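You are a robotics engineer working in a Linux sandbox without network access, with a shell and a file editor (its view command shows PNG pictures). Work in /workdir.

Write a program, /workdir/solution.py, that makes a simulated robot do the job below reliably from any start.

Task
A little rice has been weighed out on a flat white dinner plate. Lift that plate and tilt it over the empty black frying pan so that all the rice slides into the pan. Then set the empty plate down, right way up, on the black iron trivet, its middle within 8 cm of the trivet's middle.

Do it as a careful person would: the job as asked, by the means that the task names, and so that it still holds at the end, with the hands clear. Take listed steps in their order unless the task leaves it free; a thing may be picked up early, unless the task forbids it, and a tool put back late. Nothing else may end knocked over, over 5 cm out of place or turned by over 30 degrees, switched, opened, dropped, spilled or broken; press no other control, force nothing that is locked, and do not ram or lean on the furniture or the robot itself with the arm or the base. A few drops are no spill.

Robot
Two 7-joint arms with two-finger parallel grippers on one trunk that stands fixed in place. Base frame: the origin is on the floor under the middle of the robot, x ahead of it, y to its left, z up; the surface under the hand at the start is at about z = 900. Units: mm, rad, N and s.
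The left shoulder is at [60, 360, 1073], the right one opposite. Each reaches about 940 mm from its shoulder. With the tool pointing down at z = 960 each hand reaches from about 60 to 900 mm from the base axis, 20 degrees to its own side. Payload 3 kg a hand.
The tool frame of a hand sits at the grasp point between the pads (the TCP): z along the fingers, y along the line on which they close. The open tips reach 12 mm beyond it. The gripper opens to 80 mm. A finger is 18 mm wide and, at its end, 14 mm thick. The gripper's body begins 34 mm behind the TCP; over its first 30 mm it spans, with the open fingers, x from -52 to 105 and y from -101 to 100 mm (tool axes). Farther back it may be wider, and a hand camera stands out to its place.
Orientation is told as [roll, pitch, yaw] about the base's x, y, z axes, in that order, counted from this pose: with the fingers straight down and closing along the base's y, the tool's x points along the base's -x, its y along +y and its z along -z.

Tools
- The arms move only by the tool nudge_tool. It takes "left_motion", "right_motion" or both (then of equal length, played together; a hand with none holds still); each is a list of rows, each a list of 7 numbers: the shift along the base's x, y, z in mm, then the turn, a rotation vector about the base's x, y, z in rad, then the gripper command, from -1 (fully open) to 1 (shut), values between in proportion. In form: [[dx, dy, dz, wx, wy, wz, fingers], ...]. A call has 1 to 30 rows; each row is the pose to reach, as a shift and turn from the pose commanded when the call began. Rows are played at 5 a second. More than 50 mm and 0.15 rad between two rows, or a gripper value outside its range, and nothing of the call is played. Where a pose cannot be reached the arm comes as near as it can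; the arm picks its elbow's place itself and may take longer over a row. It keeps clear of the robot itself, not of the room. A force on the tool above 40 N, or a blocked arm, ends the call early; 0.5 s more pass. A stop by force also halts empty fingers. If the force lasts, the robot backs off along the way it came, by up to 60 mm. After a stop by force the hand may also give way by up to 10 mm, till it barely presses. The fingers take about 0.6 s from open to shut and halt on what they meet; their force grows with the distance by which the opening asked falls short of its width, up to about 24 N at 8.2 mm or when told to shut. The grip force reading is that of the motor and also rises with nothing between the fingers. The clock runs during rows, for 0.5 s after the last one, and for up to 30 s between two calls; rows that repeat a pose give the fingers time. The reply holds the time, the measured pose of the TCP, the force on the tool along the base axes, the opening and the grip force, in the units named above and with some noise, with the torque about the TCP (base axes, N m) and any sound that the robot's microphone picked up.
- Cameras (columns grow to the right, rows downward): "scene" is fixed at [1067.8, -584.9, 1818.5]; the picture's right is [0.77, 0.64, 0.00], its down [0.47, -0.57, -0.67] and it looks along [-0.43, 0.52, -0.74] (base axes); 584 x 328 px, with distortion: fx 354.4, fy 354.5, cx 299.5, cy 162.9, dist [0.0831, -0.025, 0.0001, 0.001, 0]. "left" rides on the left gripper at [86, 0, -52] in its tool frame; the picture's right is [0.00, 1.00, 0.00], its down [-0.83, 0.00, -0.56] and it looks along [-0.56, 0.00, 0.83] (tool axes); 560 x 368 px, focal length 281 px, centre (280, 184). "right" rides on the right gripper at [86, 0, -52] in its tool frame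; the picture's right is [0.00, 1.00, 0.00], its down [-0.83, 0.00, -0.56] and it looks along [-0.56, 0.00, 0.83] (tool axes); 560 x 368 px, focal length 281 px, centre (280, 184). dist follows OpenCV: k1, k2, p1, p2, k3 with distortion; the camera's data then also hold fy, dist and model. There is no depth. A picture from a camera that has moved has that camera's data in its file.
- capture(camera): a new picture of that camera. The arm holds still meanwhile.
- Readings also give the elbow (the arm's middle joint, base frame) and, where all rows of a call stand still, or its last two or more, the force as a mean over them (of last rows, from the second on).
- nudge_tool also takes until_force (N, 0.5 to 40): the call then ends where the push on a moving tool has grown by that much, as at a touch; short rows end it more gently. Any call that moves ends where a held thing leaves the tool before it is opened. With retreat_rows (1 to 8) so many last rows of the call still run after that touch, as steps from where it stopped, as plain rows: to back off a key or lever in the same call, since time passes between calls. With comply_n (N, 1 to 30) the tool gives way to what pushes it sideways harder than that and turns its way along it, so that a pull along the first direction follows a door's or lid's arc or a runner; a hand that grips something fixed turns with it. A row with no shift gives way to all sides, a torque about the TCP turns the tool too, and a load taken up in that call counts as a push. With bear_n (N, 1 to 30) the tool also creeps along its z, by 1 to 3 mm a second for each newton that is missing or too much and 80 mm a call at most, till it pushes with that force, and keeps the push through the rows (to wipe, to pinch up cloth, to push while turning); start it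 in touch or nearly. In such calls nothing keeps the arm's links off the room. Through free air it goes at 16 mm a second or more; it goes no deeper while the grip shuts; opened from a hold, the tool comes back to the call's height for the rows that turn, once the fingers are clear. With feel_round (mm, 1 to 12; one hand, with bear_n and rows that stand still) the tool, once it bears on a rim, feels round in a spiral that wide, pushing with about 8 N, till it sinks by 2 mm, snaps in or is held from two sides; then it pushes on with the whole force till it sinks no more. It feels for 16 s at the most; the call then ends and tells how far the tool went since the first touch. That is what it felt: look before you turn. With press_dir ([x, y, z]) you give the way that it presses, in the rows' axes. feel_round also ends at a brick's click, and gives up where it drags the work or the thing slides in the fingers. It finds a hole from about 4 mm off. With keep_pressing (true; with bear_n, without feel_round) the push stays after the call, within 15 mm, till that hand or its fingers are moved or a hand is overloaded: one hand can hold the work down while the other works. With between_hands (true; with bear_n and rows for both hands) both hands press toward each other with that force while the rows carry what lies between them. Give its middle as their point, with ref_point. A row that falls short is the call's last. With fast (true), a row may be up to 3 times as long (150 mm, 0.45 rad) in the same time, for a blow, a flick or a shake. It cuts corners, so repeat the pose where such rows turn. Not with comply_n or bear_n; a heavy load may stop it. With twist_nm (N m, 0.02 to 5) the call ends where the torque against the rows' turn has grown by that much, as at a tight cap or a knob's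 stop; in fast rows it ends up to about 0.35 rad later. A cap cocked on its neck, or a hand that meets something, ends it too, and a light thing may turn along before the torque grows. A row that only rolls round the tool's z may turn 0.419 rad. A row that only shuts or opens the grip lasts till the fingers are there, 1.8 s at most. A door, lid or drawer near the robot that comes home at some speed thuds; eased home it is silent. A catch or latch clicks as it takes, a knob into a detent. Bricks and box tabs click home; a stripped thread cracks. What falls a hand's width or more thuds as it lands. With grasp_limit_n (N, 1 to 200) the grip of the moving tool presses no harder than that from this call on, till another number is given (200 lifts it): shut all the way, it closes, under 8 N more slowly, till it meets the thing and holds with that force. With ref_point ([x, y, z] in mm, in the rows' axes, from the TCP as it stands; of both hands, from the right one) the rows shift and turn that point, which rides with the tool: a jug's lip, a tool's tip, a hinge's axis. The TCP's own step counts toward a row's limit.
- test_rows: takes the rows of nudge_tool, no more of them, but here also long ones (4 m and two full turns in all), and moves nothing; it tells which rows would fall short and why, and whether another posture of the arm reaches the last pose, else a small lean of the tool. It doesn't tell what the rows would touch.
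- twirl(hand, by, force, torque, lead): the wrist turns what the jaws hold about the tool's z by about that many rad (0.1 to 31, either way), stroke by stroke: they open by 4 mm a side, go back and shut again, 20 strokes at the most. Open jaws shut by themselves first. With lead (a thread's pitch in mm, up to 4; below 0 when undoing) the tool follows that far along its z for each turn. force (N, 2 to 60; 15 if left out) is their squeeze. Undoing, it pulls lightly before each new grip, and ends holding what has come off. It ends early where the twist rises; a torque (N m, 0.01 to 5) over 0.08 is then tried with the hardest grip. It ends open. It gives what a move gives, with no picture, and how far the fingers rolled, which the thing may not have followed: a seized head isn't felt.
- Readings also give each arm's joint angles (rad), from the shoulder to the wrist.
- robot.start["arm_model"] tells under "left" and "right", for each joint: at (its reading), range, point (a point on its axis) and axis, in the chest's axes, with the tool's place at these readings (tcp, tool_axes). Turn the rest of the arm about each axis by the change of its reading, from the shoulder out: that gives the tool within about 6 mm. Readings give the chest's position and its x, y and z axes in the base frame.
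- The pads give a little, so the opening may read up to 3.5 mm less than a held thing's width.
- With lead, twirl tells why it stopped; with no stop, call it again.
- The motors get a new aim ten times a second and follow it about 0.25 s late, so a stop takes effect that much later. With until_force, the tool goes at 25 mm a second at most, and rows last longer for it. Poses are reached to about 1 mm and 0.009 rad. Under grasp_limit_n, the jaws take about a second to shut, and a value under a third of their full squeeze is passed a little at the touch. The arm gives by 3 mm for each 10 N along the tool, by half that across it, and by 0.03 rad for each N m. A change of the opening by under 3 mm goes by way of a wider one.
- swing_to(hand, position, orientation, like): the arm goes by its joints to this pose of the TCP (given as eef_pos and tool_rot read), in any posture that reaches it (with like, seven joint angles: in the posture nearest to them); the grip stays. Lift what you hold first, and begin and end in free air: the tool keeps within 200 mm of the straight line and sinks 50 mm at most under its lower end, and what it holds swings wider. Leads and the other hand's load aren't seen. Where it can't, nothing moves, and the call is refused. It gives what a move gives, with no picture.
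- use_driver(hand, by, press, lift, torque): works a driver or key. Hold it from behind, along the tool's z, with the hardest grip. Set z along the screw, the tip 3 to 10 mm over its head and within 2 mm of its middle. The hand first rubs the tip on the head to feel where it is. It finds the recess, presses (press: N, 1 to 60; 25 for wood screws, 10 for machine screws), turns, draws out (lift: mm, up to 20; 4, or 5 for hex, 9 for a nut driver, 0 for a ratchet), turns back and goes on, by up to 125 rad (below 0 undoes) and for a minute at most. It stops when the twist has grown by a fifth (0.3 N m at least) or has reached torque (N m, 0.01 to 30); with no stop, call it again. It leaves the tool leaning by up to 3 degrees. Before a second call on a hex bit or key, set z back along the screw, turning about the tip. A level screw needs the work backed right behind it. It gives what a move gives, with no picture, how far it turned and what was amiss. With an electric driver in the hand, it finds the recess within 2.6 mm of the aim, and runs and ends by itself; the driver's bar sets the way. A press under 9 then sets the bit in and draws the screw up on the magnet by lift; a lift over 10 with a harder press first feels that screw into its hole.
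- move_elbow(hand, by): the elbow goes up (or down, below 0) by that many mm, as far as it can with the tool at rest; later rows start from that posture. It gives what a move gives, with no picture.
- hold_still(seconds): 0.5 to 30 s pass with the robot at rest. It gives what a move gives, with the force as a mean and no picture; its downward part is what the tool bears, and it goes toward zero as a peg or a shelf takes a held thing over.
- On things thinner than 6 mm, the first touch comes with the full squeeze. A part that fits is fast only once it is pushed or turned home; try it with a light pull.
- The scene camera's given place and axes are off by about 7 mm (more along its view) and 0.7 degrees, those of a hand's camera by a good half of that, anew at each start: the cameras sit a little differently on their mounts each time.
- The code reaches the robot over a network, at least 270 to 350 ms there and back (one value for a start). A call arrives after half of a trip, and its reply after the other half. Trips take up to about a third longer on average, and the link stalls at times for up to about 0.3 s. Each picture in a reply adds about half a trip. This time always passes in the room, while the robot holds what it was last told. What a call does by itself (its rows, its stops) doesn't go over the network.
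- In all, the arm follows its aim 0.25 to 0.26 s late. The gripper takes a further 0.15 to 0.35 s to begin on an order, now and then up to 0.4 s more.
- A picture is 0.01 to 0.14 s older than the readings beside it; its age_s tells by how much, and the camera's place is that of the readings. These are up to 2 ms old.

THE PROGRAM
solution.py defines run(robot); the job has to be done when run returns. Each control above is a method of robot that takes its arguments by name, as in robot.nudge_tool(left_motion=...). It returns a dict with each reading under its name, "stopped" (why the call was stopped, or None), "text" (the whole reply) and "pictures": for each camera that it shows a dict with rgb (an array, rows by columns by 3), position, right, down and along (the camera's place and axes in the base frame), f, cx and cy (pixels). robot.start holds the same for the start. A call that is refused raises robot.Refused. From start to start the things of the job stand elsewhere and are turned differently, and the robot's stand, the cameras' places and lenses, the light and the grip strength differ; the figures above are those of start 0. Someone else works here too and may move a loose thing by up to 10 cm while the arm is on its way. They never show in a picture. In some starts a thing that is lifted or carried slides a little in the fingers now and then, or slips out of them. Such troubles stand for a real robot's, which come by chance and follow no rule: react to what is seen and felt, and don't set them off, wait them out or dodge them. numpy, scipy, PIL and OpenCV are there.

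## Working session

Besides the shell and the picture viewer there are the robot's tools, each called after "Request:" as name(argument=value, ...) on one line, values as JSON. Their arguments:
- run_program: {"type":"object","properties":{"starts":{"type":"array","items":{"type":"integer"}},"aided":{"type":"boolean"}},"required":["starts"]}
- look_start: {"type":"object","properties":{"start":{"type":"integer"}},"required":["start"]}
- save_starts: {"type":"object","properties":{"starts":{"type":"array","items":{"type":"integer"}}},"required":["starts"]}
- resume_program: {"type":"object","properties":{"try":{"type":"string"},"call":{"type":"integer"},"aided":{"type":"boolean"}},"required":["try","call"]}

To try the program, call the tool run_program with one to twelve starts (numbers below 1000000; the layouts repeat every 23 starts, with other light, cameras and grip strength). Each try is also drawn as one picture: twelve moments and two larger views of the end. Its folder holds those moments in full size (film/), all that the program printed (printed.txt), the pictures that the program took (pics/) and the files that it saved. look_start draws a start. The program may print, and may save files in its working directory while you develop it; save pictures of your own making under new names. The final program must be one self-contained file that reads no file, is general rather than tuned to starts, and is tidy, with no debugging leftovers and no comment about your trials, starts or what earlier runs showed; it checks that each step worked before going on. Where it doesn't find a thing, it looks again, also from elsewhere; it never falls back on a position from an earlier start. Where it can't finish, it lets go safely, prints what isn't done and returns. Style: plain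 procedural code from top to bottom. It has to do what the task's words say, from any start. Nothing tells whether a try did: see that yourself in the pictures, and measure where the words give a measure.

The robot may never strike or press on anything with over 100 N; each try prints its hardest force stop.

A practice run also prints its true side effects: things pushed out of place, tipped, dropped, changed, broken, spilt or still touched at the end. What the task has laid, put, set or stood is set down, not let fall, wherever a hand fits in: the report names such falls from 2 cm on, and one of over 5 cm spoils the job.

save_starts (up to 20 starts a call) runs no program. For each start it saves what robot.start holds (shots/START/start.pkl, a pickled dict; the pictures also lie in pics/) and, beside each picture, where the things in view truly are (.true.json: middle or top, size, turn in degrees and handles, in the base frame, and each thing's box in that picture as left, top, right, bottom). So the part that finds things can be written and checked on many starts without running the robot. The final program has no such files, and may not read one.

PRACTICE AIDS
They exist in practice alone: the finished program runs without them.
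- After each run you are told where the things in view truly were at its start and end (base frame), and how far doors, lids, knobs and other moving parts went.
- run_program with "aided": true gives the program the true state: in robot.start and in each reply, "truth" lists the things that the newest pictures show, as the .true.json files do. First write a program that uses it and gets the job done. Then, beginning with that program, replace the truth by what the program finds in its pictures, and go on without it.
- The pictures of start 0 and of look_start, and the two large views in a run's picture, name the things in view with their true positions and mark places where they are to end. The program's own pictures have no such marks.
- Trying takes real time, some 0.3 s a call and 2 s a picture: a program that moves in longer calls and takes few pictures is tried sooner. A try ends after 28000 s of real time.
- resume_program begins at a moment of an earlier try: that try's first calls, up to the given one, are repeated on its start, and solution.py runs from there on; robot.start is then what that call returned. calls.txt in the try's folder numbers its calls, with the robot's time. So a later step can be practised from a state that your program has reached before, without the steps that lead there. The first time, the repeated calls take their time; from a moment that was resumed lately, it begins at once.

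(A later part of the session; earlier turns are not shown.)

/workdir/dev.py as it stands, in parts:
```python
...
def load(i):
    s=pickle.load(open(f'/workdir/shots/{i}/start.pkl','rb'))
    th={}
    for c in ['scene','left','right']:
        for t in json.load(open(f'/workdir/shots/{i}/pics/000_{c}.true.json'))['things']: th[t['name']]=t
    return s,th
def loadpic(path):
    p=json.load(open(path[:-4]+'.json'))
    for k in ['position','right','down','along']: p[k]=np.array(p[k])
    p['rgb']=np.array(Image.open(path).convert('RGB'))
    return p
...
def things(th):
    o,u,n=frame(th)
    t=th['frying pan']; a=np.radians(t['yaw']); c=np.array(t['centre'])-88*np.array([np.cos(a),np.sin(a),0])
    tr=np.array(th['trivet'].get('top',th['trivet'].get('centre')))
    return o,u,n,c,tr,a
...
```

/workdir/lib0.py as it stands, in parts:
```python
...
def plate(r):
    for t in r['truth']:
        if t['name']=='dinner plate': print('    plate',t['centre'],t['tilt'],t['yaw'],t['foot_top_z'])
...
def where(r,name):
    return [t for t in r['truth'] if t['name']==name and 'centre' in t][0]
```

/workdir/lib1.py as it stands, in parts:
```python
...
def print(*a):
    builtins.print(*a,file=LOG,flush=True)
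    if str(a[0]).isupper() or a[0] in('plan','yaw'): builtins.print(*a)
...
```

View /workdir/m0.png

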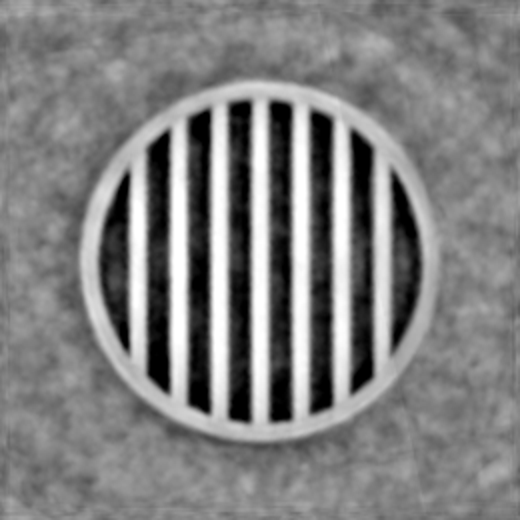

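```bash
cd /workdir && cat > see.py <<'E'
import cv2
import numpy as np
from scipy.optimize import least_squares

UP = np.array([0.0, 0.0, 1.0])
COUNTER = 900.0
PLATE_RADIUS, RIM_HEIGHT = 134.5, 41.5
PAN_RADIUS, PAN_HEIGHT, FLOOR_RADIUS, FLOOR_HEIGHT = 141.0, 50.0, 113.0, 5.0
TRIVET_HEIGHT = 18.0
CELL = 3.0
MAP_X, MAP_Y = np.meshgrid(np.arange(150, 1251, CELL), np.arange(-750, 751, CELL), indexing="ij")


def heading(azimuth):
    return np.stack([np.cos(azimuth), np.sin(azimuth), np.zeros_like(azimuth)], -1)


def project(picture, points):
    """Pixel places of points of the base frame; NaN for those out of view."""
    ray = points - np.asarray(picture["position"])
    depth = ray @ np.asarray(picture["along"])
    depth = np.where(depth > 20, depth, np.nan)
    x, y = ray @ np.asarray(picture["right"]) / depth, ray @ np.asarray(picture["down"]) / depth
    if picture.get("dist") is not None:
        k1, k2, p1, p2, k3 = picture["dist"]
        r2 = np.where(x * x + y * y < 1.6, x * x + y * y, np.nan)
        gain = 1 + k1 * r2 + k2 * r2 ** 2 + k3 * r2 ** 3
        x, y = x * gain + 2 * p1 * x * y + p2 * (r2 + 2 * x * x), y * gain + 2 * p2 * x * y + p1 * (r2 + 2 * y * y)
    return np.stack([picture["cx"] + picture["f"] * x, picture["cy"] + picture.get("fy", picture["f"]) * y], -1)


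def sample(image, pixels):
    """Values of the image at a two-dimensional array of pixel places, and which of them lie inside it."""
    pixels = np.nan_to_num(pixels, nan=-9.0).clip(-9, 9999).astype(np.float32)
    inside = (pixels > 1).all(-1) & (pixels[..., 0] < image.shape[1] - 2) & (pixels[..., 1] < image.shape[0] - 2)
    return cv2.remap(image, pixels[..., 0], pixels[..., 1], cv2.INTER_LINEAR, borderMode=cv2.BORDER_REPLICATE), inside


def grey(picture):
    return np.asarray(picture["rgb"], np.float32).mean(2)


def blur(image, mm):
    return cv2.GaussianBlur(image, (0, 0), mm / CELL)


def top_view(picture, height):
    """Log brightness of the level plane at this height on the map grid, and where it is in view."""
    pixels = project(picture, np.stack([MAP_X, MAP_Y, np.full_like(MAP_X, height)], -1))
    view, seen = sample(cv2.GaussianBlur(grey(picture), (0, 0), 0.6), pixels)
    return np.log(view + 8), seen.astype(np.float32)


def disc_grid(radius):
    steps = CELL * np.arange(-int(radius / CELL), int(radius / CELL) + 1)
    return np.meshgrid(steps, steps, indexing="ij")


def ring_mean(image, inner, outer):
    radius = np.hypot(*disc_grid(outer))
    kernel = ((radius >= inner) & (radius <= outer)).astype(np.float32)
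    return cv2.filter2D(image, -1, kernel / kernel.sum(), borderType=cv2.BORDER_CONSTANT)


def circle_votes(view, seen, radius, softness, order):
    """How well the edges round each place run along a circle: order 1 bright inside, order 2 either way."""
    smooth = blur(view, 2.5)
    slope = cv2.Sobel(smooth, -1, 0, 1) + 1j * cv2.Sobel(smooth, -1, 1, 0)
    slope = (slope / np.hypot(np.abs(slope), softness)) ** order * seen
    x, y = disc_grid(radius + 9)
    band = np.exp(-0.5 * ((np.hypot(x, y) - radius) / 3.0) ** 2)
    kernel = band / band.sum() * (-np.exp(1j * np.arctan2(y, x))) ** order
    return sum(cv2.filter2D(part(slope).astype(np.float32), -1, part(kernel), borderType=cv2.BORDER_CONSTANT)
               for part in (np.real, np.imag))


def speckle(view):
    """Near 1 on the granite, near 0 on smooth things."""
    return np.minimum(np.abs(blur(view, 2.0) - blur(view, 6.0)) / 0.04, 1.0)


def best_place(score):
    index = np.unravel_index(score.argmax(), score.shape)
    return np.array([MAP_X[index], MAP_Y[index], 0.0]), float(score[index])


def plate_map(picture):
    view, seen = top_view(picture, COUNTER + RIM_HEIGHT)
    white = (view > np.log(np.median(grey(picture)) + 8) + 0.35) * seen
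    return circle_votes(view, seen, PLATE_RADIUS, 0.5, 1) * ring_mean(white, 0, 125)


def pan_map(picture):
    view, seen = top_view(picture, COUNTER + PAN_HEIGHT)
    rim = circle_votes(view, seen, PAN_RADIUS, 0.12, 2)
    smooth = ring_mean((1 - speckle(view)) * seen, 0, 130)
    floor = circle_votes(*top_view(picture, COUNTER + FLOOR_HEIGHT), FLOOR_RADIUS, 0.12, 1)
    return rim, floor, smooth, ring_mean(view, 0, 130)


def trivet_map(picture):
    view, seen = top_view(picture, COUNTER + TRIVET_HEIGHT)
    detail = (view - blur(view, 9.0)) * seen
    detail /= np.sqrt(blur(detail ** 2, 12.0)) + 0.02
    x, y = disc_grid(99)
    radius, score = np.hypot(x, y), 0.0
    for turn in np.arange(0, np.pi, np.pi / 30):
        bars = np.cos((x * np.cos(turn) + y * np.sin(turn)) * 2 * np.pi / 20.3)
        pattern = np.where(radius < 76, bars, np.where(radius < 95, np.cos((radius - 85) * np.pi / 10), 0.0))
        score = np.maximum(score, cv2.filter2D(detail, -1, pattern / np.abs(pattern).sum(), borderType=cv2.BORDER_CONSTANT))
    return score
E
cat > t1.py <<'E'
from dev import load,things
from see import *
import time,sys
np.set_printoptions(precision=2,suppress=True,linewidth=200)
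def judge(score,true,R=30):
    d=np.hypot(MAP_X-true[0],MAP_Y-true[1]); p,v=best_place(np.where(d<50,score,-9)); q,w=best_place(np.where(d>=50,score,-9))
    return v,w,np.linalg.norm((p-true)[:2])
res={}
for i in range(40):
    s,th=load(i); o,u,n,c,tr,a=things(th)
    for cam in('scene','left','right'):
        p=s['pictures'][cam]
        t0=time.time(); A=plate_map(p); t1=time.time(); rim,fl,sm,br=pan_map(p); t2=time.time(); T=trivet_map(p); t3=time.time()
        for k,m,t in(('plate',A,o),('pan',(rim+fl)*sm,c),('trivet',T,tr)): res.setdefault((k,cam),[]).append(judge(m,t))
print(t1-t0,t2-t1,t3-t2)
for k,v in res.items():
    v=np.array(v); print(k,'true',np.percentile(v[:,0],[0,10,50,100]),'false',np.percentile(v[:,1],[50,90,100]),'err',np.percentile(v[v[:,0]>v[:,1],2],[50,90,100]) if (v[:,0]>v[:,1]).any() else '', 'lost',[i for i in range(40) if v[i,0]<=v[i,1]][:14])
E
python t1.py
```

```text
0.08025002479553223 0.13445591926574707 0.5584378242492676
('plate', 'scene') true [0.72 0.84 0.93 0.96] false [0.21 0.31 0.48] err [13.89 26.08 33.  ] lost []
('pan', 'scene') true [0.64 0.7  0.86 1.03] false [0.5  0.68 0.81] err [13.4  27.94 34.9 ] lost []
('trivet', 'scene') true [0.23 0.5  0.73 0.84] false [0.45 0.52 0.58] err [14.32 26.82 44.41] lost [36]
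('plate', 'left') true [0.68 0.83 0.89 0.93] false [0.21 0.36 0.45] err [ 5.    8.6  20.25] lost []
('pan', 'left') true [0.   0.   0.   0.42] false [0.66 0.81 1.01] err  lost [0, 1, 2, 3, 4, 5, 6, 7, 8, 9, 10, 11, 12, 13]
('trivet', 'left') true [0.57 0.66 0.73 0.87] false [0.44 0.49 0.53] err [ 6.16 10.34 15.26] lost []
('plate', 'right') true [0.4  0.65 0.87 0.93] false [0.16 0.22 0.23] err [ 5.83  8.11 12.04] lost []
('pan', 'right') true [0.01 0.03 0.27 0.85] false [0.35 0.43 0.55] err [ 5.23 11.08 11.56] lost [0, 1, 2, 3, 6, 7, 8, 11, 12, 13, 14, 15, 17, 18]
('trivet', 'right') true [0.   0.43 0.68 0.9 ] false [0.44 0.5  0.53] err [ 8.06 13.8  21.47] lost [5, 7, 28]
```

```bash
cd /workdir && cat > t1.py <<'E'
from dev import load,things
from see import *
from PIL import Image
np.set_printoptions(precision=2,suppress=True,linewidth=200)
crops=[]
for i in range(0,40,3):
    s,th=load(i); o,u,n,c,tr,a=things(th); col=[]
    for cam in('scene','left','right'):
        p=s['pictures'][cam]
        rim,fl,sm,br=pan_map(p)
        dk=ring_mean((top_view(p,950)[0]<np.log(np.median(grey(p))+8)+0.6).astype(np.float32),0,130)
        for m,t,z in((np.sqrt(np.maximum(rim,0)*np.maximum(fl,0))*sm*(np.hypot(MAP_X-o[0],MAP_Y-o[1])>200),c,950),(trivet_map(p),tr,918)):
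            d=np.hypot(MAP_X-t[0],MAP_Y-t[1]); q,w=best_place(np.where(d>=60,m,-9)); v=best_place(np.where(d<60,m,-9))[1]
            X,Y=np.meshgrid(np.arange(-180,180,3.),np.arange(-180,180,3.),indexing='ij')
            im=sample(p['rgb'],project(p,np.stack([X+q[0],Y+q[1],0*X+z],-1)))[0].copy()
            cv2.putText(im,f'{w:.2f}/{v:.2f}',(2,12),0,.45,(255,255,0),1); col.append(im)
    crops.append(np.vstack(col))
Image.fromarray(np.hstack(crops)).save('m0.png')
E
python t1.py
```

```text
(no output)
```

View /workdir/m0.png

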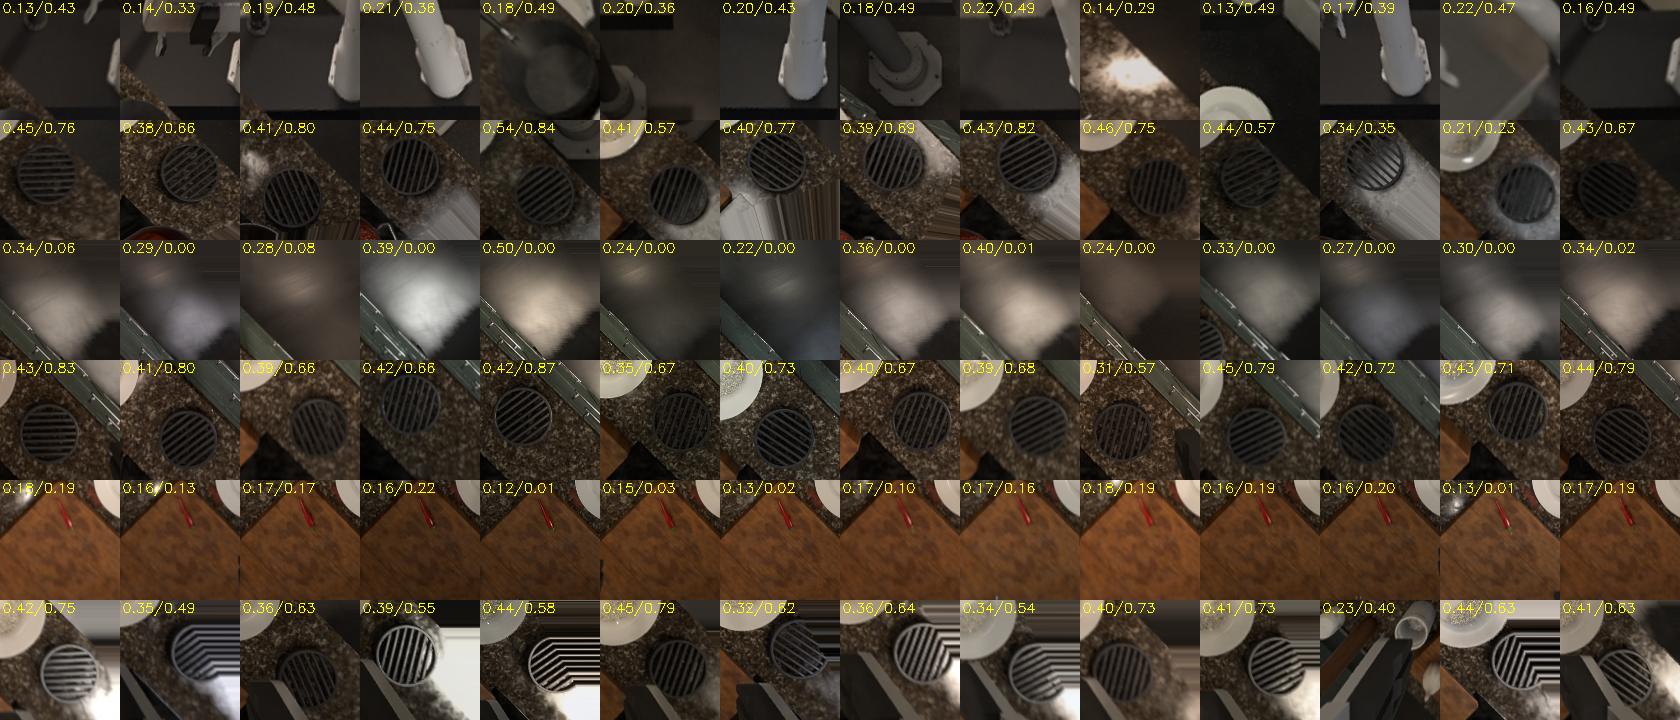

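```bash
cd /workdir && python - <<'E'
s=open('see.py').read()
s=s.replace("""    x, y = disc_grid(radius + 9)
    band = np.exp(-0.5 * ((np.hypot(x, y) - radius) / 3.0) ** 2)
    kernel = band / band.sum() * (-np.exp(1j * np.arctan2(y, x))) ** order
""","""    x, y = disc_grid(radius + 24)
    line, band = (np.exp(-0.5 * ((np.hypot(x, y) - radius) / width) ** 2) for width in (3.0, 10.0))
    kernel = (line / line.sum() - band / band.sum()) * (-np.exp(1j * np.arctan2(y, x))) ** order
""")
s=s.replace("    return rim, floor, smooth, ring_mean(view, 0, 130)\n","    return np.sqrt(rim.clip(0) * floor.clip(0)) * smooth\n")
s+='''

def rim_points(centre, normal):
    first = np.cross(normal, [0.0, 1.0, 0.3])
    first /= np.linalg.norm(first)
    angles = np.arange(120)[:, None] * np.pi / 60
    return centre + PLATE_RADIUS * (np.cos(angles) * first + np.sin(angles) * np.cross(normal, first))


def rim_edges(picture, rim, reach):
    """For each rim point: the nearest bright-to-dark edge in the picture, its outward direction and its contrast."""
    pixels = project(picture, rim)
    outward = (np.roll(pixels, -1, 0) - np.roll(pixels, 1, 0)) @ [[0, 1], [-1, 0]]
    outward *= (np.sign(np.sum(outward * (pixels - project(picture, rim.mean(0))), 1)) / np.linalg.norm(outward, axis=1))[:, None]
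    steps = np.arange(-reach - 1, reach + 1.1, 0.25)
    profile, inside = sample(cv2.GaussianBlur(grey(picture), (0, 0), 0.7), pixels[:, None] + steps[:, None] * outward[:, None])
    drop = profile[:, :-8] - profile[:, 8:]
    contrast = drop.max(1) / (profile.max(1) + 8) * inside.all(1)
    return pixels + steps[4:-4][drop.argmax(1)][:, None] * outward, outward, contrast


def fit_rim(picture, rim_of, guess, reach):
    """Adjust the numbers that rim_of takes till its rim lies on the plate's outline; also the share that does."""
    for width in (reach, 3):
        edges, outward, contrast = rim_edges(picture, rim_of(guess), width)
        good = contrast > 0.12
        if good.sum() < 30:
            return guess, 0.0
        fit = least_squares(lambda values: np.nan_to_num(np.sum((project(picture, rim_of(values)) - edges) * outward, 1)[good]),
                            guess, loss="cauchy", f_scale=0.5)
        guess = fit.x
    return guess, float(np.sum(np.abs(fit.fun) < 1.0) / len(edges))


def counter_edge(picture, plate):
    """Azimuth from the counter's front edge inward, how far the plate's middle is from that edge, and a score."""
    view, seen = top_view(picture, COUNTER)
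    grain = blur(speckle(view), 6.0)
    along, across = np.meshgrid(np.r_[-420:-150:6, 150:420:6], np.arange(-260, -40, CELL))
    best = (0.0, 0.0, 0.0)
    for azimuth in np.arctan2(plate[1], plate[0]) + np.radians(np.arange(-85, 86)):
        points = plate + across[..., None] * heading(azimuth) + along[..., None] * heading(azimuth + np.pi / 2)
        cells = np.stack([points[..., 1] - MAP_Y[0, 0], points[..., 0] - MAP_X[0, 0]], -1) / CELL
        value, weight = sample(grain, cells)[0], sample(seen, cells)[0]
        step = ((value[8:] - value[:-8]) * weight[8:] * weight[:-8]).mean(1)
        if step.max() > best[2]:
            best = (azimuth, -across[4 + step.argmax(), 0], step.max())
    return best
'''
open('see.py','w').write(s)
E
cat > t1.py <<'E'
from dev import load,things
from see import *
import time,sys
np.set_printoptions(precision=2,suppress=True,linewidth=200)
def judge(score,true,R=100):
    d=np.hypot(MAP_X-true[0],MAP_Y-true[1]); p,v=best_place(np.where(d<50,score,-9)); q,w=best_place(np.where(d>=R,score,-9))
    return v,w,np.linalg.norm((p-true)[:2])
res={}; fit={}; edge={}
for i in range(40):
    s,th=load(i); o,u,n,c,tr,a=things(th)
    for cam in('scene','left','right'):
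        p=s['pictures'][cam]
        A=plate_map(p); B=pan_map(p)*(np.hypot(MAP_X-o[0],MAP_Y-o[1])>200)
        for k,m,t in(('plate',A,o),('pan',B,c)): res.setdefault((k,cam),[]).append(judge(m,t))
        g=best_place(A)[0]
        x,q=fit_rim(p,lambda v:rim_points(np.r_[v,941.5],UP),g[:2],4); y,q2=fit_rim(p,lambda v:rim_points(v,UP),np.r_[x,941.5],3)
        fit.setdefault(cam,[]).append([*(x-o[:2]),q,*(y-o-941.5*UP),q2])
        t0=time.time(); e=counter_edge(p,g); dt=time.time()-t0
        edge.setdefault(cam,[]).append([np.degrees(e[0]-np.arctan2(n[1],n[0])),e[1],e[2]])
for k,v in res.items():
    v=np.array(v); print(k,'true',np.percentile(v[:,0],[0,10,50,100]),'false',np.percentile(v[:,1],[50,90,100]),'err',np.percentile(v[v[:,0]>v[:,1],2],[50,90,100]) if (v[:,0]>v[:,1]).any() else '')
for k,v in fit.items(): v=np.array(v); print(k,'mean',v.mean(0),'std',v.std(0),'min',v.min(0),'max',v.max(0))
print(dt)
for k,v in edge.items(): v=np.array(v); print(k,'\n',v.T.round(2))
E
python t1.py
```

```text
('plate', 'scene') true [0.25 0.29 0.35 0.44] false [0.06 0.08 0.11] err [13.05 27.32 33.  ]
('pan', 'scene') true [0.06 0.1  0.14 0.18] false [0.06 0.06 0.07] err [14.25 26.75 33.78]
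('plate', 'left') true [0.22 0.34 0.38 0.43] false [0.06 0.07 0.08] err [ 5.    8.6  20.25]
('pan', 'left') true [0.   0.   0.   0.09] false [0.04 0.05 0.06] err [11.23 11.23 11.23]
('plate', 'right') true [0.2  0.28 0.38 0.43] false [0.05 0.08 0.08] err [ 5.83  8.61 12.04]
('pan', 'right') true [0.   0.01 0.06 0.19] false [0.05 0.06 0.07] err [ 6.17 11.56 17.32]
scene mean [-0.48 -0.5   0.9   2.1  -0.89  5.5   0.98] std [11.25 11.75  0.13  9.59  8.92  9.98  0.03] min [-21.02 -25.24   0.6  -17.82 -18.8  -18.3    0.85] max [31.76 29.76  1.   22.66 15.12 26.77  1.  ]
left mean [ 0.07 -2.51  0.67 -1.73 -0.62  3.95  0.96] std [3.36 5.18 0.2  3.94 4.12 4.03 0.05] min [ -7.27 -16.71   0.31 -10.61 -13.71  -4.84   0.78] max [ 7.03  8.84  1.    5.9   8.5  14.33  1.  ]
right mean [-0.39 -1.17  0.69 -1.78 -2.38  3.2   0.87] std [3.29 4.18 0.19 3.33 3.58 3.86 0.13] min [ -8.64  -8.02   0.36 -10.26 -10.33  -4.65   0.55] max [ 7.59  8.87  1.    5.65  5.55 11.61  1.  ]
0.22608017921447754
scene 
 [[ -0.04  -1.12   0.13   0.59  -0.15   0.04   0.55   0.07  -0.12   0.26  -1.08   1.13   0.41  -1.1   -0.33  -0.79  -0.27  -1.5   -1.71  -0.88   0.55   4.08  -0.34  -0.81  -0.42   0.97  -0.35   0.17
   -7.42   0.21   0.1   -0.67  -0.66  -0.51   0.31   0.2   -0.66  -0.58   0.46   0.62]
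 [143.   143.   155.   143.   146.   161.   146.   146.   146.   149.   152.   146.   158.   155.   149.   155.   149.   149.   152.   161.   143.   182.   146.   149.   152.   143.   152.   143.
  191.   149.   155.   152.   152.   149.   149.   152.   155.   146.   143.   149.  ]
 [  0.42   0.46   0.49   0.5    0.41   0.39   0.46   0.47   0.45   0.41   0.45   0.47   0.45   0.49   0.54   0.35   0.52   0.53   0.5    0.38   0.45   0.51   0.58   0.49   0.47   0.46   0.41   0.49
    0.5    0.44   0.44   0.5    0.37   0.54   0.47   0.48   0.54   0.44   0.47   0.44]]
left 
 [[  0.05   0.85  -1.54   0.21   2.67   2.76   0.8    0.86   1.88   1.42   0.75   1.46   0.12   1.96   1.71   0.76   0.36   0.12  -0.34   1.21  -1.58   1.62   0.38   0.55  -0.36  -1.29  -0.04  -0.95
   99.24  -0.04   3.39  -0.02  -0.33  -0.15  -0.2    3.09   0.21   2.46   0.63  -2.38]
 [161.   161.   173.   164.   197.   188.   248.   167.   248.   158.   167.   161.   239.   203.   194.   224.   167.   164.   245.   164.   167.   158.   167.   233.   164.   170.   164.   230.
  167.   239.   203.   164.   242.   164.   155.   227.   167.   206.   161.   170.  ]
 [  0.31   0.31   0.26   0.22   0.32   0.42   0.37   0.31   0.31   0.26   0.43   0.26   0.33   0.3    0.31   0.35   0.52   0.36   0.35   0.3    0.29   0.25   0.4    0.33   0.31   0.32   0.28   0.33
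    0.08   0.34   0.29   0.4    0.32   0.33   0.3    0.3    0.3    0.31   0.37   0.3 ]]
right 
 [[  1.29   0.91  -0.54 139.46   1.25  61.24   1.46  56.61   0.93   2.42   0.39  31.46  55.37   0.8   54.96  25.76   0.52  63.85  54.85 137.42 136.42 139.5    0.5    0.33 134.82  44.38  51.46   1.21
   62.73  51.21  -0.9    0.64 139.46 138.78   0.59  40.35  54.96   0.5    0.65   0.85]
 [140.   143.   146.    77.   143.   242.   143.   227.   146.   149.   140.    59.   119.   143.   191.    68.   149.   125.   176.    83.    56.    53.   152.   146.   134.   140.    62.   140.
  248.    71.   137.   143.    56.    68.   143.    98.   179.   146.   143.   149.  ]
 [  0.19   0.27   0.27   0.16   0.24   0.11   0.4    0.11   0.31   0.27   0.19   0.1    0.1    0.19   0.13   0.17   0.49   0.13   0.13   0.15   0.13   0.16   0.43   0.37   0.14   0.12   0.14   0.3
    0.11   0.15   0.15   0.43   0.11   0.16   0.28   0.13   0.09   0.4    0.29   0.46]]
```

```bash
cd /workdir && sed -i 's/^PLATE_RADIUS, RIM_HEIGHT = .*/PLATE_RADIUS, RIM_HEIGHT = 135.5, 42.5/' see.py && cat > t2.py <<'E'
from dev import load,things,loadpic
from see import *
import glob,os
np.set_printoptions(precision=2,suppress=True,linewidth=200)
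def judge(score,true,R=100):
    d=np.hypot(MAP_X-true[0],MAP_Y-true[1]); p,v=best_place(np.where(d<50,score,-9)); q,w=best_place(np.where((d>=R)&(d<250),score,-9))
    return f'{v:.2f}/{w:.2f}/{np.linalg.norm((p-true)[:2]):.0f}'
for d in ['012_start0','012_start5']+[f'013_start{i}' for i in (1,6,7,8,9,10,11,12)]:
    i=int(d.split('start')[1]); s,th=load(i); o,u,n,c,tr,a=things(th)
    h,e=('right','left') if i==5 else ('left','right')
    E=[loadpic(f) for f in sorted(glob.glob(f'runs/{d}/pics/*{e}.png'))[1:]]; H=[loadpic(f) for f in sorted(glob.glob(f'runs/{d}/pics/*{h}.png'))[1:]]
    print(d,'pan',[judge(pan_map(p),c) for p in E[:3]],'trivet eye',[judge(trivet_map(p),tr) for p in E[2:3]],'hand',[judge(trivet_map(p),tr) for p in H[:1]+H[2:4]])
    p=H[0]; g,v=best_place(plate_map(p)); x,q=fit_rim(p,lambda v:rim_points(np.r_[v,942.5],UP),g[:2],6); y,q2=fit_rim(p,lambda v:rim_points(v,UP),np.r_[x,942.5],3)
    print('     near plate',round(v,2),np.array([(np.r_[x,0]-o)@u,(np.r_[x,0]-o)@n,q]),np.array([(y-o)@u,(y-o)@n,y[2],q2]))
E
python t2.py
```

```text
012_start0 pan ['0.14/0.04/7', '0.13/0.05/7', '0.14/0.04/7'] trivet eye ['0.65/0.26/7'] hand ['0.80/0.29/15', '0.41/0.23/15', '0.22/0.16/10']
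     near plate 0.22 [-6.26 -4.89  0.5 ] [ -3.61  -2.93 940.04   0.68]
012_start5 pan ['0.21/0.05/6', '0.21/0.05/6', '0.06/0.07/6'] trivet eye ['0.00/0.14/49'] hand ['0.58/0.21/7', '0.27/0.19/34', '0.31/0.20/4']
     near plate 0.25 [ 2.31 -1.36  0.6 ] [  0.24  -2.88 944.2    0.7 ]
013_start1 pan ['0.09/0.06/14', '0.09/0.04/14', '0.07/0.04/16'] trivet eye ['0.22/0.18/17'] hand ['0.65/0.26/13', '0.38/0.24/10', '0.23/0.19/8']
     near plate 0.18 [-4.07 -4.02  0.41] [  0.75  -0.72 938.36   0.66]
013_start6 pan ['0.11/0.03/6', '0.10/0.03/6', '0.13/0.04/6'] trivet eye ['0.46/0.21/10'] hand ['0.53/0.20/9', '0.42/0.19/25', '0.39/0.19/5']
     near plate 0.24 [-3.18  3.92  0.62] [ -2.11   4.69 941.41   0.7 ]
013_start7 pan ['0.16/0.04/3', '0.16/0.03/3', '0.16/0.03/3'] trivet eye ['0.48/0.17/8'] hand ['0.61/0.25/10']
     near plate 0.18 [ 9.6  14.95  0.38] [ -0.58   1.11 948.49   0.59]
013_start8 pan ['0.09/0.05/12', '0.09/0.04/11', '0.09/0.04/10'] trivet eye ['0.58/0.24/11'] hand ['0.69/0.24/2', '0.29/0.19/7', '0.27/0.16/9']
     near plate 0.22 [-0.79 -4.01  0.34] [ -4.54  -6.96 946.29   0.68]
013_start9 pan ['0.17/0.04/8', '0.18/0.05/8', '0.16/0.04/10'] trivet eye ['0.20/0.13/22'] hand ['0.62/0.27/14', '0.41/0.20/10', '0.33/0.21/10']
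     near plate 0.24 [11.66 12.56  0.44] [  4.01   4.39 946.57   0.69]
013_start10 pan ['0.14/0.04/13', '0.14/0.04/13', '0.14/0.04/13'] trivet eye ['0.47/0.22/24'] hand ['0.69/0.22/16', '0.35/0.18/19', '0.21/0.16/15']
     near plate 0.25 [-4.78 -8.02  0.62] [ -3.3   -7.   941.24   0.68]
013_start11 pan ['0.14/0.05/4', '0.14/0.05/4', '0.12/0.03/4'] trivet eye ['0.48/0.20/5'] hand ['0.58/0.19/1', '0.49/0.20/1', '0.34/0.20/29']
     near plate 0.28 [2.01 3.92 0.7 ] [  0.97   3.08 943.6    0.7 ]
013_start12 pan ['0.10/0.04/4', '0.09/0.04/4', '0.09/0.05/4'] trivet eye ['0.48/0.24/25'] hand ['0.64/0.25/17', '0.35/0.21/14', '0.27/0.16/2']
     near plate 0.21 [-5.06 -3.    0.47] [  1.87   3.52 938.44   0.66]
```

```bash
cd /workdir && ls && cat lib1.py && cat e8.py
```

```text
a1.py
dev.py
e1.py
e2.py
e3.py
e4.py
e5.py
e6.py
e7.py
e8.py
k1.py
k2.py
k3.py
k4.py
lib0.py
lib1.py
m0.png
m1.png
m2.png
m3.png
mont.py
o1.py
p1.py
pics
runs
see.py
shots
show.py
show2.py
solution.py
start0
t1.py
t2.py
v1.py
v2.py
import numpy as np
from scipy.spatial.transform import Rotation as Rot
np.set_printoptions(precision=2,suppress=True,linewidth=200)
R0=np.diag([-1.,1,-1]); Z=np.array([0,0,1.]); rad=np.radians
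S={}
import builtins
LOG=open('log.txt','w')
def print(*a):
    builtins.print(*a,file=LOG,flush=True)
    if str(a[0]).isupper() or a[0] in('plan','yaw'): builtins.print(*a)
def hv(a): return np.array([np.cos(a),np.sin(a),0])
def bearing(v): return np.arctan2(v[1],v[0])
def pose(r,h): return np.array(r[h+'_eef_pos']),Rot.from_euler('xyz',r[h+'_tool_rot']).as_matrix()@R0
def toolR(az,pitch):
    z=hv(az)*np.cos(pitch)-Z*np.sin(pitch); x=hv(az-np.pi/2)
    return np.stack([x,np.cross(z,x),z],1)
def camT(pos,target,down):
    a=target-pos; a=a/np.linalg.norm(a); d=down-a*(down@a); d/=np.linalg.norm(d)
    C=np.array([[0,1,0],[-.8272,0,-.562],[-.562,0,.8272]])
    R=Rot.from_matrix(np.stack([np.cross(d,a),d,a],1)@C).as_matrix()
    return pos-R@[86,0,-52],R
def rep(tag,r,h):
    p,R=pose(r,h); pit=np.degrees(np.arctan2(-R[2,2],-R[2,1]))
    s=f"{tag:7s} t{r['clock']:5.1f} z{p[2]:5.0f} pit{pit:4.0f} Fz{r[h+'_ft_force'][2]:5.1f} T{(np.array(r[h+'_ft_torque'])@R)[0]:6.2f} w{r[h+'_grip_width']:5.1f} f{r[h+'_gripper_force']:5.1f}"
    for t in r.get('truth',[]):
        if t['name']=='dinner plate':
            d=(np.array(t['centre'])-p)@R
            s+=f" | tilt{t['tilt']:4.0f} dist{np.linalg.norm(d):6.1f} droop{np.degrees(np.arctan2(d[1],d[2]))+8:4.0f} side{d[0]:4.0f}"
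    print(s,np.array(r[h+'_joint angles']).round(1))
    extra=[l for l in r['text'].split('\n') if not l.startswith(('left_','right_','chest','clock')) and 'allow a turn' not in l and 'mean' not in l]
    if extra: print('      ',extra)
def swing(robot,h,p,R,like=None):
    kw={} if like is None else {'like':list(map(float,like))}
    r=robot.swing_to(hand=h,position=list(map(float,p)),orientation=Rot.from_matrix(R@R0).as_euler('xyz').tolist(),**kw); S[h]=(p,R); rep('swing',r,h); return r
def rows(h,ps,g):
    p0,Rc=S[h]
    return [[*map(float,p-p0),*map(float,Rot.from_matrix(R@Rc.T).as_rotvec()),float(g)] for p,R in ps]
def go(robot,h,way,w=None,speed=140,spin=.4,hold=0,tag='go',**kw):
    if w is not None: S[h+'g']=1-w/40
    ps=[S[h]]+way
    turns=[Rot.from_matrix(b[1]@a[1].T).as_rotvec() for a,b in zip(ps,ps[1:])]
    T=np.r_[0,np.cumsum([max(np.linalg.norm(b[0]-a[0])/speed,np.linalg.norm(w)/spin,1e-6) for a,b,w in zip(ps,ps[1:],turns)])]
    n=int(np.ceil(T[-1]*5)); ramp=3 if speed>40 and T[-1]>.01 else 1
    v=np.convolve(np.ones(n),np.ones(ramp)); ts=np.cumsum(v)/v.sum()*T[-1]
    out=[]
    for t in ts:
        i=min(np.searchsorted(T,t,'right')-1,len(turns)-1); f=(t-T[i])/(T[i+1]-T[i])
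        out.append((ps[i][0]+f*(ps[i+1][0]-ps[i][0]),Rot.from_rotvec(f*turns[i]).as_matrix()@ps[i][1]))
    out+=[out[-1]]*hold
    for k in range(0,len(out),30):
        r=robot.nudge_tool(**{h+'_motion':rows(h,out[k:k+30],S[h+'g'])},**kw)
        S[h]=out[k:k+30][-1]
        if r['stopped'] or 'out of reach' in r['text']: S[h]=pose(r,h); break
    rep(tag,r,h)
    return r
def lip(az,t,L=237): return hv(az)*(L*np.cos(t)+6*np.sin(t))+Z*(-L*np.sin(t)+6*np.cos(t))
K={}
def see(r):
    for t in r['truth']:
        c=np.array(t.get('centre',t.get('top')),float); c[2]=0
        if t['name']=='frying pan': c=c-88*hv(rad(t['yaw']))
        if t['name'] in('frying pan','trivet') and t['name'] in K and np.linalg.norm(c-K[t['name']])>3: print('MOVED',t['name'],c-K[t['name']],r.get('clock'))
        K[t['name']]=c
        if t['name']=='dinner plate': K['az']=rad(t['yaw']+90)
def fits(robot,h,way):
    r=robot.test_rows(**{h+'_motion':rows(h,way,1)})
    return 'every row is in reach' in r['text']
def run(robot):
    for h in('left','right'): S[h]=pose(robot.start,h); S[h+'g']=-1.
    see(robot.start); o=K['dinner plate']; az=K['az']; n=hv(az); u=np.cross(Z,n); o0=o
    sh={'left':np.array([60,360,0.]),'right':np.array([60,-360,0.])}
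    cost={h:max(np.linalg.norm(K['frying pan']-sh[h])/830,np.linalg.norm(K['trivet']-sh[h])/1000,np.linalg.norm(o-330*n-sh[h])/660) for h in sh}
    h=min(cost,key=cost.get); eye='right' if h=='left' else 'left'
    pan=K['frying pan']
    if eye=='right': swing(robot,eye,*camT(pan+380*hv(rad(-100))+1370*Z,pan+1030*Z,Z),like=[-.6,.2,0,1.3,0,1.4,.5])
    else: swing(robot,eye,*camT(o-60*n+130*u+1480*Z,(o+pan)/2+930*Z,-Z))
    robot.capture(camera=eye)
    R=toolR(az,.21)
    swing(robot,h,o-200*n+1080*Z,R,like=[0.08,0.18,0.07,2.51,2.38,1.,-1.27] if h=='left' else [1.2,.3,0,2.1,-1.87,1.38,.8])
    r=robot.capture(camera=h); see(r)
    if np.linalg.norm(K['dinner plate']-o)>2: print('MOVED plate',K['dinner plate']-o)
    o=K['dinner plate']
    g=o-116*n+942.8*Z
    go(robot,h,[(g-40*R[:,2],R)],w=16)
    robot.capture(camera=h)
    go(robot,h,[(g,R)],speed=25,until_force=4)
    go(robot,h,[(g,R)],w=0,hold=1)
    d=-46*n+21*u; o=o+d
    go(robot,h,[(g+d,R)],speed=40,tag='pull')
    go(robot,h,[(g+d-2*Z,R)],w=18,hold=1)
    R=toolR(az,rad(3)); g=o-101.4*n+933.2*Z
    go(robot,h,[(g-10*R[:,2]+2*Z,R)],speed=30,spin=.3)
    go(robot,h,[(g,R)],speed=15,until_force=3)
    go(robot,h,[(g,R)],w=0,hold=2,tag='shut')
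    see(robot.capture(camera=eye))
    go(robot,h,[(g+40*Z,toolR(az,rad(-3)))],speed=45,hold=2,tag='lift')
    r=go(robot,h,[(g+165*Z,toolR(az,rad(-6)))],speed=130,hold=2,tag='up')
    if r[h+'_grip_width']<1: return print('LOST')
    def P(p,t,z,b=0): return (L+z*Z-b*hv(ap)-lip(ap,rad(t)),toolR(ap,rad(p)))
    for k in range(3):
        pan=K['frying pan']; ad=bearing(pan-sh[h])
        for top,off,back in [(104,62,15),(104,62,35),(100,55,45),(96,48,55),(90,42,60),(84,40,65)]:
            ap=ad-rad(off); L=pan-back*hv(ad-rad(off)/2)
            if fits(robot,h,[P(-6,10,1065),P(25,41,965),P(55,51,940),P(80,71,938),P(top+1,top-8,945,-20),P(top+1,top-8,945,20)]): break
        print('plan',top,off,back)
        r=go(robot,h,[P(-6,10,1065)],speed=170,spin=.5,hold=2,tag='over')
        see(robot.capture(camera=eye))
        if np.linalg.norm(K['frying pan']-pan)<10: break
    if r[h+'_grip_width']<1: return print('LOST')
    go(robot,h,[P(5,27,1005),P(25,41,965),P(45,49,942)],spin=.4,tag='tilt')
    r=go(robot,h,[P(55,51,940),P(65,56,938),P(80,71,938),P(top,top-9,938)],spin=.25,hold=2,tag='pour')
    if r[h+'_grip_width']<.5: return print('LOST')
    robot.capture(camera=eye)
    d=20*hv(ap)
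    r=robot.nudge_tool(**{h+'_motion':[[*d,0,0,0,1],[*-d,0,0,0,1]]*3+[[0,0,0,0,0,0,1]]*2}); rep('shake',r,h)
    robot.capture(camera=eye)
    q=min(top,94)
    go(robot,h,[P(q,q-9,936,30)],tag='back')
    r=go(robot,h,[P(q,q-9,912,30)],speed=15,until_force=3,tag='feel')
    if r['stopped']:
        p,R=S[h]; print('RESEAT')
        go(robot,h,[(p,R)],w=12,hold=1,tag='loose')
        r=go(robot,h,[(P(q,q-9,902,30)[0],R)],speed=15,until_force=5,tag='deeper')
        go(robot,h,[S[h]],w=0,hold=1,tag='shut')
        robot.capture(camera=eye)
    r=go(robot,h,[P(80,71,945,20),P(65,56,960),P(45,45,985),P(20,32,1020),P(-6,10,1065)],spin=.5,speed=170,hold=2,tag='level')
    if r[h+'_grip_width']<1: return print('LOST')
    see(robot.capture(camera=eye))
    r=go(robot,h,[(o-100*n+1100*Z,toolR(az,rad(-6)))],speed=170,spin=.5,hold=2,tag='back')
    robot.capture(camera=h)
    for k in range(3):
        tr=K['trivet']
        for yaw in (0,15,30,40):
            at=az+rad(yaw); g=tr-106*hv(at); g=g-n*max(0,(g-o0)@n-34*np.cos(rad(yaw))+31*np.sin(rad(yaw))+140)+934*Z
            if fits(robot,h,[(g+150*Z,toolR(at,rad(-6))),(g,toolR(at,rad(8))),(g-45*hv(at)+8*Z,toolR(at,rad(8))),(g-45*hv(at)+150*Z,toolR(at,rad(8)))]): break
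        else: return print('NO REACH')
        print('yaw',yaw)
        r=go(robot,h,[(g+150*Z,toolR(at,rad(-6)))],speed=170,hold=2,tag='trivet')
        robot.capture(camera=h); see(robot.capture(camera=eye))
        if np.linalg.norm(K['trivet']-tr)<10: break
    if r[h+'_grip_width']<1: return print('LOST')
    go(robot,h,[(g+50*Z,toolR(at,rad(-3))),(g+14*Z,toolR(at,rad(6)))],speed=80,hold=1,tag='down')
    r=go(robot,h,[(g-4*Z,toolR(at,rad(8)))],speed=10,until_force=5,hold=1,tag='touch')
    p,R=S[h]
    go(robot,h,[(p,R)],w=18,hold=2,tag='open')
    r=go(robot,h,[(p-45*R[:,2]+2*Z,R)],speed=40,tag='out')
    r=go(robot,h,[(p-55*R[:,2]+150*Z,R)],tag='clear')
    see(robot.capture(camera=eye)); c=K['dinner plate']
    go(robot,h,[(c-20*hv(at)+60*hv(at+np.pi/2)+1120*Z,toolR(at,rad(50)))],speed=200,spin=.6)
    robot.capture(camera=h); print('OFF',K['dinner plate']-K['trivet'])
```

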